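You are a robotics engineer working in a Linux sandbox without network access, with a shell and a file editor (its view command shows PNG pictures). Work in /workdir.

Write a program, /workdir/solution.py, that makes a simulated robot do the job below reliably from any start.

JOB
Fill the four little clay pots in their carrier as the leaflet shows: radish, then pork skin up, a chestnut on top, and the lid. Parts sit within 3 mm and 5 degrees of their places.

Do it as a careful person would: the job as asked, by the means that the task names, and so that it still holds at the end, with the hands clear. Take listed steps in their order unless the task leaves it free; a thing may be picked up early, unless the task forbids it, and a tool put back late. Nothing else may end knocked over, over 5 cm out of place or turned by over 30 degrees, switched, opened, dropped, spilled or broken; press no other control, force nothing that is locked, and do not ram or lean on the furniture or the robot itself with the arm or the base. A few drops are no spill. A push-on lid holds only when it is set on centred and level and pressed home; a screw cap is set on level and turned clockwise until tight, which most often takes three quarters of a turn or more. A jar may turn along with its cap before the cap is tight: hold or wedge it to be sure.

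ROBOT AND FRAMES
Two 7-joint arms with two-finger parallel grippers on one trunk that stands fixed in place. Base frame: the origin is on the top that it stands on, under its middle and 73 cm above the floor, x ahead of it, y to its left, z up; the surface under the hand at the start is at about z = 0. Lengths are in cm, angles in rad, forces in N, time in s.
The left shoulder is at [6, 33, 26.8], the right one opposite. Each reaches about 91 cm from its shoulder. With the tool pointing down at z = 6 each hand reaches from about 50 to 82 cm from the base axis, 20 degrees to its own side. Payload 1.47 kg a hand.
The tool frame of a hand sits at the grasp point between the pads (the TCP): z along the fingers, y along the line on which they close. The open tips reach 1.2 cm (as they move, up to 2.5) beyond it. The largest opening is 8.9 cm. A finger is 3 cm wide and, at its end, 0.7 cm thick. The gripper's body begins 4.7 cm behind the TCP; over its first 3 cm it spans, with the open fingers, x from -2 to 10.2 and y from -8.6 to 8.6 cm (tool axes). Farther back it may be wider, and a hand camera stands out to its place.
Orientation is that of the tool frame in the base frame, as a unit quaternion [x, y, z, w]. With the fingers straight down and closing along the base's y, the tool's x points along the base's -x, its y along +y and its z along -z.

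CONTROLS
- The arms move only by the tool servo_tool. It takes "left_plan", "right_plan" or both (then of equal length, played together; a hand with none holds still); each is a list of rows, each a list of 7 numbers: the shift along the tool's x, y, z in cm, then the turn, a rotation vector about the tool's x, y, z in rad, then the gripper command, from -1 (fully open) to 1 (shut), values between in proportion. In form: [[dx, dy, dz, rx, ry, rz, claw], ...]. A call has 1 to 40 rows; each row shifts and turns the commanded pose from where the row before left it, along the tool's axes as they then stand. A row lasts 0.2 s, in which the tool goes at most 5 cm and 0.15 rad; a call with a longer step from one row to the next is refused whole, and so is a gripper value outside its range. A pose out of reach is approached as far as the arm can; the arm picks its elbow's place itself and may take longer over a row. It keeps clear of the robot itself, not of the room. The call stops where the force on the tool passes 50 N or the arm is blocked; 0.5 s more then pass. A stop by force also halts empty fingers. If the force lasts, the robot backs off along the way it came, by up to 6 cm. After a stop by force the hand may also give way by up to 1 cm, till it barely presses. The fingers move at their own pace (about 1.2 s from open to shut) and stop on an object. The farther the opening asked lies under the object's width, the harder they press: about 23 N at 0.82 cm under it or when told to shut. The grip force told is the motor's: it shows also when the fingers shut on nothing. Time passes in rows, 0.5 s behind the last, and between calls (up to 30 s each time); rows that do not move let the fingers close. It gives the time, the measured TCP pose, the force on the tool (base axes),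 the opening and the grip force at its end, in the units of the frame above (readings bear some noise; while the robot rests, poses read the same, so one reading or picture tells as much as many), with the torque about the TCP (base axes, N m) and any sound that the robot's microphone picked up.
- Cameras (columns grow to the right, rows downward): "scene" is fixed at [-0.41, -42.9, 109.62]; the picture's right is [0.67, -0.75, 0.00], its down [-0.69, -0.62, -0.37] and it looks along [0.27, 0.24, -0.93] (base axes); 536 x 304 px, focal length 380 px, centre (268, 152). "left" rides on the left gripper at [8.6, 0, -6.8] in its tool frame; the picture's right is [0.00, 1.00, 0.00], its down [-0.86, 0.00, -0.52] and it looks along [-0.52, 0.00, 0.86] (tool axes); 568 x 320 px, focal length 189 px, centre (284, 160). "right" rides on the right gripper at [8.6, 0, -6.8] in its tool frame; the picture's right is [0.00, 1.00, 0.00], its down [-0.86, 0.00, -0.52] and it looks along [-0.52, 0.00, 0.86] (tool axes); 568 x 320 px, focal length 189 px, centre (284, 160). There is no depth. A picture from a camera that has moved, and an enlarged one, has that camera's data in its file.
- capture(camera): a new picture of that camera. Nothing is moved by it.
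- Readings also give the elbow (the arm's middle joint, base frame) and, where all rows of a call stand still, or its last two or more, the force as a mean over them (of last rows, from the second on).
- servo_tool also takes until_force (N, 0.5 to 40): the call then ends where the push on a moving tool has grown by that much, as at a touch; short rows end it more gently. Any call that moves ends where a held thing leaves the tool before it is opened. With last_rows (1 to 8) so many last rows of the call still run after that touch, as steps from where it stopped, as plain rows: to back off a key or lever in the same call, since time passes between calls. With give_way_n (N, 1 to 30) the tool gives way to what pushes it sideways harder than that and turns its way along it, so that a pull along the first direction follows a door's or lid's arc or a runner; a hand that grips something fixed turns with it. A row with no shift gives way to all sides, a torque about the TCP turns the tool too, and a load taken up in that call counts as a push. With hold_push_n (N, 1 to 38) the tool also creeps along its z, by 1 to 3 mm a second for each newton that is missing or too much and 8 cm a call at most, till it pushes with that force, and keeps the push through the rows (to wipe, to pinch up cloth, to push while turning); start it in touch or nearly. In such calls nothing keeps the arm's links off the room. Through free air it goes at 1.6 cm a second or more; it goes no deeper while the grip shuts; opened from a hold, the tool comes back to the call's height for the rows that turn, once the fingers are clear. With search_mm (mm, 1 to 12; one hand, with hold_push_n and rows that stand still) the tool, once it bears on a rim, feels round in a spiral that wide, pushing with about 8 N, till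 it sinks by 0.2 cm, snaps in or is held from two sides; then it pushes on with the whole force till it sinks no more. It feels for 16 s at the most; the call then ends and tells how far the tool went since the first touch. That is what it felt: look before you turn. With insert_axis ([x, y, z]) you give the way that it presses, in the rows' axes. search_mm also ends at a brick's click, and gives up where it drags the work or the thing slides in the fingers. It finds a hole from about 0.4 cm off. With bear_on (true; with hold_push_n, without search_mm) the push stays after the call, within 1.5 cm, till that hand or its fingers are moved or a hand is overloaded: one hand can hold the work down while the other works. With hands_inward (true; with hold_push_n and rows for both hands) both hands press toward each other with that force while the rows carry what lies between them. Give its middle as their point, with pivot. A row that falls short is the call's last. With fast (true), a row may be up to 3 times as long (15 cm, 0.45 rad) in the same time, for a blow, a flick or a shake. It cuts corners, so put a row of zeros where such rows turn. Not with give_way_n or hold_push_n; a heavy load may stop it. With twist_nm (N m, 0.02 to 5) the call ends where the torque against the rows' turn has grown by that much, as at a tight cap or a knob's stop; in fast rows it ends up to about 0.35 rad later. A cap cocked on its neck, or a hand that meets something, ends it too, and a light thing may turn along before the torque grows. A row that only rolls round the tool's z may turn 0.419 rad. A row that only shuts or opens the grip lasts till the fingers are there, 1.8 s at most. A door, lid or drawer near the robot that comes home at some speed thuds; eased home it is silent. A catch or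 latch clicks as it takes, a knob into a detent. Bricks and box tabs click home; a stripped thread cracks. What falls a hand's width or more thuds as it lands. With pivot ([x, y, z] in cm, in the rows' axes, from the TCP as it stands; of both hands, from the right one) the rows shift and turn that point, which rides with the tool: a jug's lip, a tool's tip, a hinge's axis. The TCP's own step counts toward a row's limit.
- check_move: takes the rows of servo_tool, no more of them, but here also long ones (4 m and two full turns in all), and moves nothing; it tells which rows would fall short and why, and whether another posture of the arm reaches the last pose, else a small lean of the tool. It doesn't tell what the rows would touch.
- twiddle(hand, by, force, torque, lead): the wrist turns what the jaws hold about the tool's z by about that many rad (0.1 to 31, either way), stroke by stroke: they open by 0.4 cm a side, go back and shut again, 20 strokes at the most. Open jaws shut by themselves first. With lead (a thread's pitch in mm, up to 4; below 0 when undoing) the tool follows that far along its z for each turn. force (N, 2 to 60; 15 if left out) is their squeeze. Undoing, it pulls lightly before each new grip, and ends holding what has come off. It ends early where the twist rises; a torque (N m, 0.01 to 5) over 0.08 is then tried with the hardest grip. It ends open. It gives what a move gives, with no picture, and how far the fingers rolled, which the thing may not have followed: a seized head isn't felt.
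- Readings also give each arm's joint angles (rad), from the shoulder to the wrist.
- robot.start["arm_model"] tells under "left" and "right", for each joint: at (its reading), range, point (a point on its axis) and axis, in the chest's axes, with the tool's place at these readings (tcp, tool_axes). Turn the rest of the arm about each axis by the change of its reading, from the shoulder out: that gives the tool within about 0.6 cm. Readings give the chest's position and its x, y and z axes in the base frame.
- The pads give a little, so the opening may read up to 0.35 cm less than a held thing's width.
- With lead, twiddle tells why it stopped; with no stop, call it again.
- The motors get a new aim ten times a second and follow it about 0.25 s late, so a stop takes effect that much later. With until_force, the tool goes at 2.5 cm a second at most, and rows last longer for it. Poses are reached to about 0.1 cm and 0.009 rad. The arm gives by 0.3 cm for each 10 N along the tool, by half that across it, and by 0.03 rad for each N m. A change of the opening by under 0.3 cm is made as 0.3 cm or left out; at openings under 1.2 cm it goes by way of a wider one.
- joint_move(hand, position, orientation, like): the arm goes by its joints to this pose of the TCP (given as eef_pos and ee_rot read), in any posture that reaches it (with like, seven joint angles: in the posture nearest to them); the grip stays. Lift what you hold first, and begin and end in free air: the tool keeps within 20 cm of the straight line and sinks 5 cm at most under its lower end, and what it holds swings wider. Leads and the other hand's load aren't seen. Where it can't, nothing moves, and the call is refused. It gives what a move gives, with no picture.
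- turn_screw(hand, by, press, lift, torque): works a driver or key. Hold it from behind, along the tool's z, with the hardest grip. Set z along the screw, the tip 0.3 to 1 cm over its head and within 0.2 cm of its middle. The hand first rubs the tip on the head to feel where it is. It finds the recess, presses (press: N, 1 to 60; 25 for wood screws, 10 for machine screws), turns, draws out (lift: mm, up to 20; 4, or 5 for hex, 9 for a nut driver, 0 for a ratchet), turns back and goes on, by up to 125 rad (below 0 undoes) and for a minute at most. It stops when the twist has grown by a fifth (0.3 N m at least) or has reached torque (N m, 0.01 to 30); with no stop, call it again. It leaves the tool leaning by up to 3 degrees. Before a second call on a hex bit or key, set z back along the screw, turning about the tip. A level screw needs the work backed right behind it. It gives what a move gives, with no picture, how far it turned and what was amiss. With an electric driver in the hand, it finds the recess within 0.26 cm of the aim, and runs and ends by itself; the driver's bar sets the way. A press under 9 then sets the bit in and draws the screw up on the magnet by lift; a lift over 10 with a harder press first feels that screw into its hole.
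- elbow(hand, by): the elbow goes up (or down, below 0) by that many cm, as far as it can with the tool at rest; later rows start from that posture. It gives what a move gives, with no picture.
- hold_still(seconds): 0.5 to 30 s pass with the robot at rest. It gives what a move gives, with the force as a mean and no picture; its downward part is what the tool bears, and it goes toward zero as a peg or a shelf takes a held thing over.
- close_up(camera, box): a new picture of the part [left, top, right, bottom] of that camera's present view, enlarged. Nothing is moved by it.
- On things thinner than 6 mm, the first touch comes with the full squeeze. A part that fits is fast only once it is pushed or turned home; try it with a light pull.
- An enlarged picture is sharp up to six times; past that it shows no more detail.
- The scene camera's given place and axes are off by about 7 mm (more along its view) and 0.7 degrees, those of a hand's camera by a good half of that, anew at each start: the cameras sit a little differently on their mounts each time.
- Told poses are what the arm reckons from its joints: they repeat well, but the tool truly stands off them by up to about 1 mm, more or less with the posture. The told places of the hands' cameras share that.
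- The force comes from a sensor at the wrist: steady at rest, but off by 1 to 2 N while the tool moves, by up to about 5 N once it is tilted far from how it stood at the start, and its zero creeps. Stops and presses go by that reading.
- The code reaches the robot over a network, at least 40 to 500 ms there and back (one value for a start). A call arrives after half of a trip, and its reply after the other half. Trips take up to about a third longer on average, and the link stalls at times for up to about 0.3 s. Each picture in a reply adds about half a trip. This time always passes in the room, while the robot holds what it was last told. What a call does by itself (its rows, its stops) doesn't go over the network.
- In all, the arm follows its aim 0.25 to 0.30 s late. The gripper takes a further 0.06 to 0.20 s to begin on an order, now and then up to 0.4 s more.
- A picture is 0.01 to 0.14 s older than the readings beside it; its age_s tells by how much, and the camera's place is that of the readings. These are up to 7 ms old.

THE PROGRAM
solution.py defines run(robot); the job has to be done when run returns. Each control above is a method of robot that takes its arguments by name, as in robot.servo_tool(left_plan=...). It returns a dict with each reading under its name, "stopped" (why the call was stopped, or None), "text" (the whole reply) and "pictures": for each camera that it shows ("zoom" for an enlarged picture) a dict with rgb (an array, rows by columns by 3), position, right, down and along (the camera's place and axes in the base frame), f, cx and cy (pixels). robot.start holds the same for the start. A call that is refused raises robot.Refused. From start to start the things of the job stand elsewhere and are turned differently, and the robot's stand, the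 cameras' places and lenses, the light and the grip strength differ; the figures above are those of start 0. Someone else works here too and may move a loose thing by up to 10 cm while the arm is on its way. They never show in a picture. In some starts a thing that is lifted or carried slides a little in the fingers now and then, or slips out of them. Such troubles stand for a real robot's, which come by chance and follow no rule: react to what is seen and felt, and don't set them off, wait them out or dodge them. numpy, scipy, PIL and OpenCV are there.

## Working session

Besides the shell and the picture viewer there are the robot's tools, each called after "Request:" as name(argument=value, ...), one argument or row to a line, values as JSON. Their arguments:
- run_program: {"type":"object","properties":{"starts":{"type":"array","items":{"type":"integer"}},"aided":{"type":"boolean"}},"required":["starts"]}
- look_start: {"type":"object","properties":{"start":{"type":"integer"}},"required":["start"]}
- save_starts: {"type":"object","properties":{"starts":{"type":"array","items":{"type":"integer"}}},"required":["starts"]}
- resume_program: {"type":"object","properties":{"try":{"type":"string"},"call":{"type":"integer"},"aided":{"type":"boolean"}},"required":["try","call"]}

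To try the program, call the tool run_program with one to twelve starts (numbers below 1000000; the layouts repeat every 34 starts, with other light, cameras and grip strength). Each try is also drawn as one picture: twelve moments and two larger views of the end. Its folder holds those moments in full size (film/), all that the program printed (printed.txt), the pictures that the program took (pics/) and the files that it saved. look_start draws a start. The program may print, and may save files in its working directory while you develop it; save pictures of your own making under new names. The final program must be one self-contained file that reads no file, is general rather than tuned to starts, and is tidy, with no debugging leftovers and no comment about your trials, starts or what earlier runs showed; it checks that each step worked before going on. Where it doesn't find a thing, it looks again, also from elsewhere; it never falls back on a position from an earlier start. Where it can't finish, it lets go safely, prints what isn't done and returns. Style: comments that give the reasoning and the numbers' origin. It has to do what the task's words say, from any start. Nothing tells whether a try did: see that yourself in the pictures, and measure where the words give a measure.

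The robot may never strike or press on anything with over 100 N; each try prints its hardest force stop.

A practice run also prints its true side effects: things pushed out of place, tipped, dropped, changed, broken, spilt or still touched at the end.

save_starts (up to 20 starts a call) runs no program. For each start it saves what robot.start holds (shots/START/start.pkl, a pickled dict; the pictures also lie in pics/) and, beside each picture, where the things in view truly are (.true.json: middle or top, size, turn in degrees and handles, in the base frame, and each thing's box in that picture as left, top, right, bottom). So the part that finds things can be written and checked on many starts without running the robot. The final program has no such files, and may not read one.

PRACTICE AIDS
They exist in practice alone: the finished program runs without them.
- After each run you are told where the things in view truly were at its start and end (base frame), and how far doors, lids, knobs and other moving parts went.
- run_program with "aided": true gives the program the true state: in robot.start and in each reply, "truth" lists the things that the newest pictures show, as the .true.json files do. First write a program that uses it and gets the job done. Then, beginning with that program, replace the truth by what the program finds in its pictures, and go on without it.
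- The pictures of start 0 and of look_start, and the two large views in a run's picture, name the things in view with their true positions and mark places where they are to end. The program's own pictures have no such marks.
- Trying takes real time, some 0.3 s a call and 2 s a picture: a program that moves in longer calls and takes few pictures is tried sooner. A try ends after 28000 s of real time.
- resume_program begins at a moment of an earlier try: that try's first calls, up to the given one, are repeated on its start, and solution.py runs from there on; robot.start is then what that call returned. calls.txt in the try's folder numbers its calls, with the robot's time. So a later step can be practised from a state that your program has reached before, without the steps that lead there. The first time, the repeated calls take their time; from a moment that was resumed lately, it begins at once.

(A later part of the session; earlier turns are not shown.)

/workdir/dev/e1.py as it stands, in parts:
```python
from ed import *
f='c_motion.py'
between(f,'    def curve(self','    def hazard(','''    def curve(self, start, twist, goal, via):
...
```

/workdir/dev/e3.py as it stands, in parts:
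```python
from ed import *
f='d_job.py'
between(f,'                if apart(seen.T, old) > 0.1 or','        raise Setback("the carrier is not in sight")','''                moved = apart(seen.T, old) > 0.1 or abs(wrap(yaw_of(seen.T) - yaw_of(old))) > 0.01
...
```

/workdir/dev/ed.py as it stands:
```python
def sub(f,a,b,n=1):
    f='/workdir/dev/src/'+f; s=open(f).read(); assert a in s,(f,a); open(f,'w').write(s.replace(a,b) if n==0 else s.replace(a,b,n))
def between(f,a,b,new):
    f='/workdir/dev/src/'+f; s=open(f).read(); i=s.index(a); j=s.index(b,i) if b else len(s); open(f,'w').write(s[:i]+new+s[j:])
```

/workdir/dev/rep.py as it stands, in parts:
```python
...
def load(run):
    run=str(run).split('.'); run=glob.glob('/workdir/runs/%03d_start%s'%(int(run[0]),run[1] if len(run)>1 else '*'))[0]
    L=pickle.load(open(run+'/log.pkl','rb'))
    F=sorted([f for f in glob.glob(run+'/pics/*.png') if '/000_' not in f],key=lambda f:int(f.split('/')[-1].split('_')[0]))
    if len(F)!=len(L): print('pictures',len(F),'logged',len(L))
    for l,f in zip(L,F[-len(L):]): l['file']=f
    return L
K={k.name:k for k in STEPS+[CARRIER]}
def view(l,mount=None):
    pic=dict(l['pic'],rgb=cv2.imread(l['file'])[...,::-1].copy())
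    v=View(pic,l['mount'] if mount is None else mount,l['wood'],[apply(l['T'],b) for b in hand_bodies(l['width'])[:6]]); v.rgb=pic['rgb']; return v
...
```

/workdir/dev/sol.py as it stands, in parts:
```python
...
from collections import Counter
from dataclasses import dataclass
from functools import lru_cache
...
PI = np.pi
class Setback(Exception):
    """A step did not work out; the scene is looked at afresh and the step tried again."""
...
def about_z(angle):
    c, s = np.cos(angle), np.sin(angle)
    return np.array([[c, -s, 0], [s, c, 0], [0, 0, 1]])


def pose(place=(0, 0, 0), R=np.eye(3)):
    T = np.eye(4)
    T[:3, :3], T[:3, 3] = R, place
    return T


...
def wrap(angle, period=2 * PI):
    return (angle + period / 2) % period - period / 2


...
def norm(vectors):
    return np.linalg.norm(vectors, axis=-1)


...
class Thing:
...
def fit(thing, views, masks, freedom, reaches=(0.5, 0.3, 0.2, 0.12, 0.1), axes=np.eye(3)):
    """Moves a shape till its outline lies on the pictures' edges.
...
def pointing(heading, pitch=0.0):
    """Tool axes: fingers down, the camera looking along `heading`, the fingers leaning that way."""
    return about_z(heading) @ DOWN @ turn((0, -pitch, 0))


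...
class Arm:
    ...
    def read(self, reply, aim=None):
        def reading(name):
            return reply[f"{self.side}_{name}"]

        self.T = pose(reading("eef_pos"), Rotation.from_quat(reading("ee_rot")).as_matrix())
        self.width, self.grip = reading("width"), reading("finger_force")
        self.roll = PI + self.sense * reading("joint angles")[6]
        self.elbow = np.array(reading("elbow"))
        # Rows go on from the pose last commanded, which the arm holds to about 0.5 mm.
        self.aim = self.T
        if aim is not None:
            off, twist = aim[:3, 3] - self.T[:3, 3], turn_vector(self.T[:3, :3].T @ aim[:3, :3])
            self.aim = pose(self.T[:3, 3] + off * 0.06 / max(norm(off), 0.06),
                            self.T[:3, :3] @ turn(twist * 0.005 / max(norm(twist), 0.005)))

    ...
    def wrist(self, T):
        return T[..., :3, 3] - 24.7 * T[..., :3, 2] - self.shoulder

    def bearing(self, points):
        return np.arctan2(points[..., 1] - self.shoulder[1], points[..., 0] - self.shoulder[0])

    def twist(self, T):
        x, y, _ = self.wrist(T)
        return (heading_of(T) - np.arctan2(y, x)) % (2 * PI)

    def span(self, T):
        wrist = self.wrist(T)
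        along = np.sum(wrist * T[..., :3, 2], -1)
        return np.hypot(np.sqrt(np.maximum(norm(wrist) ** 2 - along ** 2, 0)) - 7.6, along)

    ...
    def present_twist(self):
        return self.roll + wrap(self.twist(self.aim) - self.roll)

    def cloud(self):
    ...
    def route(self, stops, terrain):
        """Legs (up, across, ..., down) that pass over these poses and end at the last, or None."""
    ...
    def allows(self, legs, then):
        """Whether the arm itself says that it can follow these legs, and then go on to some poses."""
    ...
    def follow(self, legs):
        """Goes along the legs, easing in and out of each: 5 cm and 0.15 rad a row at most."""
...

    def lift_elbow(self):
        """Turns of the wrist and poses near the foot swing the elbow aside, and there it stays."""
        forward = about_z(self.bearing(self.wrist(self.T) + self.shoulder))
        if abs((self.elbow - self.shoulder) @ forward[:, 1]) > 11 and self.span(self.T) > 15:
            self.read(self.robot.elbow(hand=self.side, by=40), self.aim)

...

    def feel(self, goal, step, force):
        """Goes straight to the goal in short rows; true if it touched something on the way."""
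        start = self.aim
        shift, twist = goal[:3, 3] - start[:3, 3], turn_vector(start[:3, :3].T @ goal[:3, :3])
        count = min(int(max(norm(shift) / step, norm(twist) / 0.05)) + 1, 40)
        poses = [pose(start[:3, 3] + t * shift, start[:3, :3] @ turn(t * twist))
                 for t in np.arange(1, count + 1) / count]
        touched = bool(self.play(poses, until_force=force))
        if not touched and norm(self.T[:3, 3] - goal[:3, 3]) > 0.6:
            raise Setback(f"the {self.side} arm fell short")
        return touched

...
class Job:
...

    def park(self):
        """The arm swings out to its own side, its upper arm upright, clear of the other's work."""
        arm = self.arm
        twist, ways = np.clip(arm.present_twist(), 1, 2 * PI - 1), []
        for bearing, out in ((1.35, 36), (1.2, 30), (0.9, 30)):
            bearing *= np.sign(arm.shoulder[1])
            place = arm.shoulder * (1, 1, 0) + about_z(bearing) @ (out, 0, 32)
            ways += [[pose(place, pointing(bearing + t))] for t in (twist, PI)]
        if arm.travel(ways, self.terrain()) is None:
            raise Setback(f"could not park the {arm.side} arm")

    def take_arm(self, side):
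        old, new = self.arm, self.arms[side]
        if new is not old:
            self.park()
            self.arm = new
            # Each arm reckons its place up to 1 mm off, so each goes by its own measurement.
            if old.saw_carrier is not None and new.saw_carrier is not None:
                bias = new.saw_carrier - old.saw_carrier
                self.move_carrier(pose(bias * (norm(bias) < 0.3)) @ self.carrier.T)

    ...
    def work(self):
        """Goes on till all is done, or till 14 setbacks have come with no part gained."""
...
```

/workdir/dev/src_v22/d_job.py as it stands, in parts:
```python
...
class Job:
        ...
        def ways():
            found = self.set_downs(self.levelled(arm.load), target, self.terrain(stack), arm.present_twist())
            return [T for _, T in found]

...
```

Request:
resume_program(
  try="031_start30",
  call=469,
)

```text
start 30: the program ran to its end; ended at 770 s after 123 calls; force stops 0; side effects: none; picture: runs/034_start30/film.png
truly, at the start (base frame, cm): bamboo carrier middle [28.5, -4.4, 1.0], turned -94.0 degrees; little clay pot middle [23.8, 14.1, 3.1], turned -20.0 degrees; radish round middle [48.0, 28.3, 1.3], turned -90.0 degrees; braised pork square middle [48.4, -5.7, 1.8], turned -89.0 degrees; glazed chestnut middle [20.3, -51.0, 1.4], turned -76.0 degrees; little clay lid middle [23.2, -30.6, 1.9], turned -59.0 degrees; radish round middle [48.0, 21.1, 1.3], turned -90.0 degrees; braised pork square middle [48.1, -12.3, 1.8], turned -99.0 degrees; glazed chestnut middle [26.1, -49.6, 1.4], turned -26.0 degrees; little clay lid middle [57.7, -40.2, 1.9], turned -83.0 degrees; little clay pot middle [36.9, 13.3, 3.1], turned 0.0 degrees; radish round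 middle [48.0, 13.9, 1.3], turned -90.0 degrees; braised pork square middle [47.8, -18.9, 1.8], turned -91.0 degrees; glazed chestnut middle [31.9, -48.1, 1.4], turned 24.0 degrees; little clay lid middle [35.7, -22.2, 1.9], turned -86.0 degrees; little clay pot middle [36.8, 27.1, 3.1], turned 106.0 degrees
truly, at the end (base frame, cm): bamboo carrier middle [28.5, -4.4, 1.0], turned -94.0 degrees; little clay pot middle [33.4, -10.0, 4.1], turned 86.0 degrees; braised pork square middle [33.4, -9.9, 4.4], turned -93.0 degrees; glazed chestnut middle [20.3, -51.0, 1.4], turned -76.0 degrees; little clay lid middle [23.2, -30.6, 1.9], turned -59.0 degrees; little clay pot middle [33.9, 0.6, 4.1], turned -93.0 degrees; radish round middle [23.6, 1.1, 2.4], turned -136.0 degrees; braised pork square middle [23.5, 1.1, 4.4], turned -4.0 degrees; glazed chestnut middle [22.8, -9.2, 6.6], turned -93.0 degrees; little clay lid middle [57.7, -40.2, 1.9], turned -83.0 degrees; little clay pot middle [23.0, -9.3, 4.1], turned -94.0 degrees; braised pork square middle [23.0, -9.2, 4.4], turned -4.0 degrees; glazed chestnut middle [33.9, 0.6, 6.6], turned -97.0 degrees; little clay lid middle [35.7, -22.2, 1.9], turned -86.0 degrees; little clay pot middle [23.6, 1.1, 4.1], turned 87.0 degrees; radish round middle [23.0, -9.2, 2.4], turned -123.0 degrees
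    [(15.5, 0.55, 'ooooxoo'), (13.5, 0.55, 'xxxxxxx'), (17, 0.0, 'oooooxo')] | real 129 s
```

```bash
cd /workdir; cut -c1-220 runs/034_start30/log.txt
```

```text
left [13.9 68.1 32.1] elbow [-17.41, 45.71, 40.09] joints [-2.8, 1.216, 2.258, 2.079, -0.887, 1.927, 1.204] twist 3.46
True
hub [31.4 72.5 34.1] elbow [-3.8, 51.4, 47.98] joints [-2.3, 0.824, 1.908, 1.698, -0.778, 1.723, 0.592] twist 3.14
took 3.1000000000000227
after [31.3 72.5 34. ] elbow [8.51, 36.6, 56.2] joints [-1.194, -0.031, 0.19, 1.754, 0.007, 1.419, -0.005] twist 3.14
right [ 17.3 -10.8  13.9] elbow [7.3, -53.11, 48.71] joints [-1.587, 0.911, 2.833, 3.025, -0.634, 0.956, 1.445] twist 2.04
True
hub [ 31.4 -72.6  33.9] elbow [-3.6, -56.89, 41.69] joints [-2.135, 1.124, 2.066, 1.667, -1.038, 1.962, 0.752] twist 3.14
took 3.2000000000000455
after [ 31.4 -72.6  34. ] elbow [8.41, -36.7, 56.2] joints [-1.096, -0.03, 0.094, 1.752, 0.002, 1.419, -0.002] twist 3.14
took 1.1999999999999318
parked [ -4.  -75.9  34. ] elbow [5.3, -34.3, 56.52] joints [-1.695, -0.131, -0.099, 1.862, -0.012, 1.41, 0.007] twist 3.14
    [(15.5, 0.55, 'xxxxxxx'), (13.5, 0.55, 'xxxxxxx'), (17, 0.0, 'xxxxxxx')]
took 1.0
parked [-19.9 -68.6  34. ] elbow [4.79, -33.9, 56.49] joints [-2.086, -0.129, -0.105, 1.859, -0.014, 1.414, 0.009] twist 3.14
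    [(15.5, 0.55, 'xoxoooo'), (13.5, 0.55, 'xxxxxxx'), (17, 0.0, 'oxoxooo')]
took 1.1000000000000227
parked [-4.  75.8 33.9] elbow [5.41, 34.21, 56.51] joints [-1.71, -0.136, -0.084, 1.869, -0.009, 1.405, 0.009] twist 3.14
    [(15.5, 0.55, 'xxxxxxx'), (13.5, 0.55, 'xxxxxxx'), (17, 0.0, 'xxxxxxx')]
took 1.1000000000000227
parked [-19.9  68.6  34. ] elbow [4.89, 34.11, 56.5] joints [-2.129, -0.127, -0.065, 1.857, -0.01, 1.415, 0.005] twist 3.14
    [(15.5, 0.55, 'ooooxoo'), (13.5, 0.55, 'xxxxxxx'), (17, 0.0, 'oooooxo')]
real {'hold_still': 9, 'elbow': 3, 'check_move': 62, 'servo_tool': 44, 'joint_move': 9} cpu 2
```

```bash
cd /workdir; for d in runs/03[01]_start*; do echo -n "$(grep -c elbow $d/calls.txt) "; done; echo; python3 - <<'E'
import json,glob,numpy as np
for s in range(34):
    T=[]
    for f in glob.glob('/workdir/shots/%d/pics/*.true.json'%s):
        d=json.load(open(f)); T+= d if isinstance(d,list) else d.get('things',[])
    key='centre'
    c=[t for t in T if t['name']=='bamboo carrier']
    if not c: print(s,'no carrier'); continue
    c=c[0]; a=np.radians(c['yaw']); R=np.array([[np.cos(a),-np.sin(a)],[np.sin(a),np.cos(a)]])
    rec=np.array([[i,j] for i in (5.2,-5.2) for j in (5.2,-5.2)])@R.T+c[key][:2]
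    dr=np.linalg.norm(rec-(6,-33),axis=1).min(); dl=np.linalg.norm(rec-(6,33),axis=1).min()
    lids={tuple(t[key][:2]) for t in T if 'clay lid' in t['name']}; pots={tuple(t[key][:2]) for t in T if 'clay pot' in t['name']}; nuts={tuple(t[key][:2]) for t in T if 'glazed' in t['name']}
    near=lambda S,b:[(p,round(float(np.hypot(p[0]-b[0],p[1]-b[1])),1)) for p in S if np.hypot(p[0]-b[0],p[1]-b[1])<14.5 or p[0]>52 or p[0]<8]
    if min(dr,dl)<22 or near(lids,(6,-33)) or near(pots,(6,33)): print(s,'recess %.1f %.1f'%(dr,dl),'lids',near(lids,(6,-33)),'pots',near(pots,(6,33)),'nut %.0f'%min([np.hypot(p[0]-6,p[1]+33) for p in nuts]+[99]))
E
```

```text
9 15 29 25 10 13 18 12 26 2 9 14 77 24 13 21 53 8 28 42 
0 recess 20.8 50.5 lids [((16.8, -37.2), 11.6)] pots [] nut 34
2 recess 20.5 52.4 lids [] pots [] nut 33
3 recess 19.0 52.1 lids [] pots [] nut 34
4 recess 26.8 42.6 lids [((17.9, -32.8), 11.9)] pots [] nut 31
5 recess 18.4 44.5 lids [((20.1, -33.9), 14.1)] pots [((4.2, 17.7), 15.4)] nut 28
10 recess 20.5 50.3 lids [((4.8, -47.6), 14.6)] pots [] nut 38
14 recess 21.6 51.8 lids [] pots [] nut 34
15 recess 19.8 52.3 lids [((57.1, -53.8), 55.2)] pots [] nut 30
16 recess 20.9 52.8 lids [] pots [] nut 38
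17 recess 21.3 52.1 lids [((18.5, -39.4), 14.0)] pots [] nut 31
18 recess 21.0 51.0 lids [] pots [] nut 33
19 recess 26.7 42.9 lids [((18.2, -39.3), 13.7)] pots [] nut 26
20 recess 21.1 51.8 lids [] pots [((7.8, 10.1), 23.0)] nut 33
22 recess 23.3 39.4 lids [((18.2, -28.2), 13.1)] pots [((53.9, 22.2), 49.1)] nut 25
23 recess 27.6 43.3 lids [((19.1, -28.4), 13.9)] pots [] nut 27
24 recess 25.9 42.2 lids [((61.8, -39.7), 56.2), ((16.6, -27.4), 12.0)] pots [] nut 25
26 recess 15.7 49.0 lids [((17.7, -36.8), 12.3)] pots [] nut 34
27 recess 27.7 35.0 lids [((3.0, -44.3), 11.7)] pots [((17.4, 24.2), 14.4)] nut 19
28 recess 19.5 46.0 lids [((17.9, -36.8), 12.5)] pots [] nut 26
29 recess 17.3 50.0 lids [] pots [] nut 34
30 recess 29.2 36.4 lids [((57.7, -40.2), 52.2)] pots [] nut 23
31 recess 21.0 51.3 lids [] pots [] nut 35
32 recess 25.1 43.0 lids [] pots [((11.1, 19.9), 14.1)] nut 30
33 recess 26.6 42.1 lids [((18.8, -26.9), 14.2), ((18.3, -40.0), 14.2)] pots [] nut 35
```

```bash
cd /workdir/dev; cat > e4.py <<'E'
from ed import *
f='c_motion.py'
sub(f,'''        self.roll = PI + self.sense * reading("joint angles")[6]
        self.elbow = np.array(reading("elbow"))
''','''        self.joints, self.elbow = np.array(reading("joint angles")), np.array(reading("elbow"))
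''')
sub(f,'''        return self.roll + wrap(self.twist(self.aim) - self.roll)
''','''        roll = PI + self.sense * self.joints[6]
        return roll + wrap(self.twist(self.aim) - roll)
''')
between(f,'    def lift_elbow(self):','    def feel(','''    def swung(self):
        """Turns of the wrist and poses near the foot swing the elbow aside, and there it stays."""
        forward = about_z(self.bearing(self.wrist(self.T) + self.shoulder))
        return abs((self.elbow - self.shoulder) @ forward[:, 1]) > 11 and self.span(self.T) > 15

    def attempt(self, ways, terrain):
        """A way is a list of poses.  Goes to the beginning of the first way that the arm
        can follow to its end, and gives that way, or None."""
        for detour in range(3):
            for way in ways[:6 if detour else 16]:
                stops = self.stops(way[0], detour)
                legs = len(stops) > bool(detour) and self.route(stops, terrain)
                if legs and self.allows(legs, way[1:]):
                    print("detour", detour) if detour else 0  # DBG
                    self.follow(legs)
                    return way
        return None

    def stand_aside(self, bearing, terrain):
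        """Goes out to the arm's own side, 45 from the shoulder, where the upper arm stands
        upright, and there brings the joints back to their plain posture."""
        bearing *= np.sign(self.shoulder[1])
        place = self.shoulder * (1, 1, 0) + about_z(bearing) @ (45, 0, 34)
        twists = np.clip(self.present_twist(), 1, 2 * PI - 1), PI
        if not self.attempt([[pose(place, pointing(bearing + t))] for t in twists], terrain):
            return False
        plain = np.array([-self.sense * bearing, 0, 0, 1.8, 0, 1.4,
                          self.sense * (self.twist(self.T) - PI)])
        print("aside", self.side, "%.1f" % bearing, np.round(self.joints, 1))  # DBG
        for share in (1, 0.5, 1):       # a long way round may have to be made in two goes
            if abs(plain - self.joints)[:3].max() < 0.3:
                break
            like = self.joints + share * (plain - self.joints)
            with suppress(self.robot.Refused):
                self.read(self.robot.joint_move(
                    hand=self.side, position=self.T[:3, 3].tolist(), like=like.tolist(),
                    orientation=Rotation.from_matrix(self.T[:3, :3]).as_quat().tolist()))
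        print("   now", np.round(self.joints, 1))  # DBG
        return True

    def travel(self, ways, terrain):
        """`attempt`, with an empty hand also after putting the arm's posture right."""
        if self.load or not ways:
            return self.attempt(ways, terrain)
        if self.swung():
            self.read(self.robot.elbow(hand=self.side, by=40), self.aim)
        if self.swung():
            self.stand_aside(0.9, terrain)
        way = self.attempt(ways, terrain)
        if way is None and abs(self.joints[2]) > 0.8 and self.stand_aside(0.9, terrain):
            way = self.attempt(ways, terrain)
        return way

''')
sub('a_shapes.py','from dataclasses import','from contextlib import suppress\nfrom dataclasses import')
f='d_job.py'
between(f,'    def park(self):','    def take_arm(','''    def park(self):
        """The arm swings out and back: only then is its shoulder's housing clear of the work."""
        terrain = self.terrain()
        if not any([self.arm.stand_aside(bearing, terrain) for bearing in (1.2, 2.2)]):
            raise Setback(f"could not park the {self.arm.side} arm")

''')
E
PYTHONPATH=. python3 e4.py; cat src/*.py > sol.py; cat > t1.py <<'E'
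from rep import *
# how the load looks in the hand: at pickup, and at hover (wide picture)
def seen(l):
    v=view(l); g=Thing(K[l['load'][0]],l['T']@l['load'][1]); R=l['T'][:3,:3]
    s=fit(g,[v],[v.free],(0.5,0.03,0.5,0.01,0.15,0.05),(0.3,0.2,0.12,0.1),R)
    return g.kind.name,np.round((s.middle-g.middle)@R,2),round(s.score,2)
out={}
for st in (24,25,27,28,29,31,32):
    for l in load('31.%d'%st):
        if l['load']:
            k,d,s=seen(l); out.setdefault(k,[]).append((s,round(norm(d),2),st,l['n']))
for k,v in out.items(): print(k,len(v),sorted(v)[:4],'max shift',sorted(v,key=lambda x:-x[1])[:3])
E
python3 t1.py; grep -h "^held" ../runs/03[01]_start*/log.txt | awk '{k=$2; s=$NF; if(!(k in m)||s<m[k])m[k]=s} END{for(k in m)print k,m[k]}'
```

```text
pot 30 [(np.float64(0.43), np.float64(0.09), 27, 83), (np.float64(0.55), np.float64(0.14), 27, 143), (np.float64(0.61), np.float64(0.1), 28, 135), (np.float64(0.61), np.float64(0.22), 24, 80)] max shift [(np.float64(0.63), np.float64(0.35), 31, 133), (np.float64(0.62), np.float64(0.32), 27, 116), (np.float64(0.61), np.float64(0.3), 31, 81)]
radish 24 [(np.float64(0.66), np.float64(0.16), 31, 246), (np.float64(0.78), np.float64(0.06), 24, 279), (np.float64(0.8), np.float64(0.03), 24, 254), (np.float64(0.81), np.float64(0.07), 31, 222)] max shift [(np.float64(0.97), np.float64(0.29), 28, 190), (np.float64(0.92), np.float64(0.25), 28, 238), (np.float64(0.91), np.float64(0.21), 28, 262)]
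pork 24 [(np.float64(0.55), np.float64(0.06), 24, 308), (np.float64(0.6), np.float64(0.02), 28, 304), (np.float64(0.61), np.float64(0.42), 25, 319), (np.float64(0.62), np.float64(0.41), 24, 364)] max shift [(np.float64(0.65), np.float64(0.5), 25, 374), (np.float64(0.68), np.float64(0.49), 24, 391), (np.float64(0.71), np.float64(0.45), 25, 291)]
chestnut 28 [(np.float64(0.2), np.float64(0.35), 32, 461), (np.float64(0.38), np.float64(0.19), 28, 413), (np.float64(0.57), np.float64(0.11), 32, 523), (np.float64(0.58), np.float64(0.09), 24, 495)] max shift [(np.float64(0.2), np.float64(0.35), 32, 461), (np.float64(0.38), np.float64(0.19), 28, 413), (np.float64(0.6), np.float64(0.17), 32, 566)]
lid 24 [(np.float64(0.58), np.float64(0.05), 28, 545), (np.float64(0.61), np.float64(0.04), 24, 519), (np.float64(0.61), np.float64(0.09), 25, 531), (np.float64(0.63), np.float64(0.02), 29, 656)] max shift [(np.float64(0.7), np.float64(0.34), 32, 657), (np.float64(0.67), np.float64(0.29), 24, 547), (np.float64(0.66), np.float64(0.13), 29, 628)]
pork 0.57
radish 0.69
lid 0.68
pot 0.58
chestnut 0.51
```

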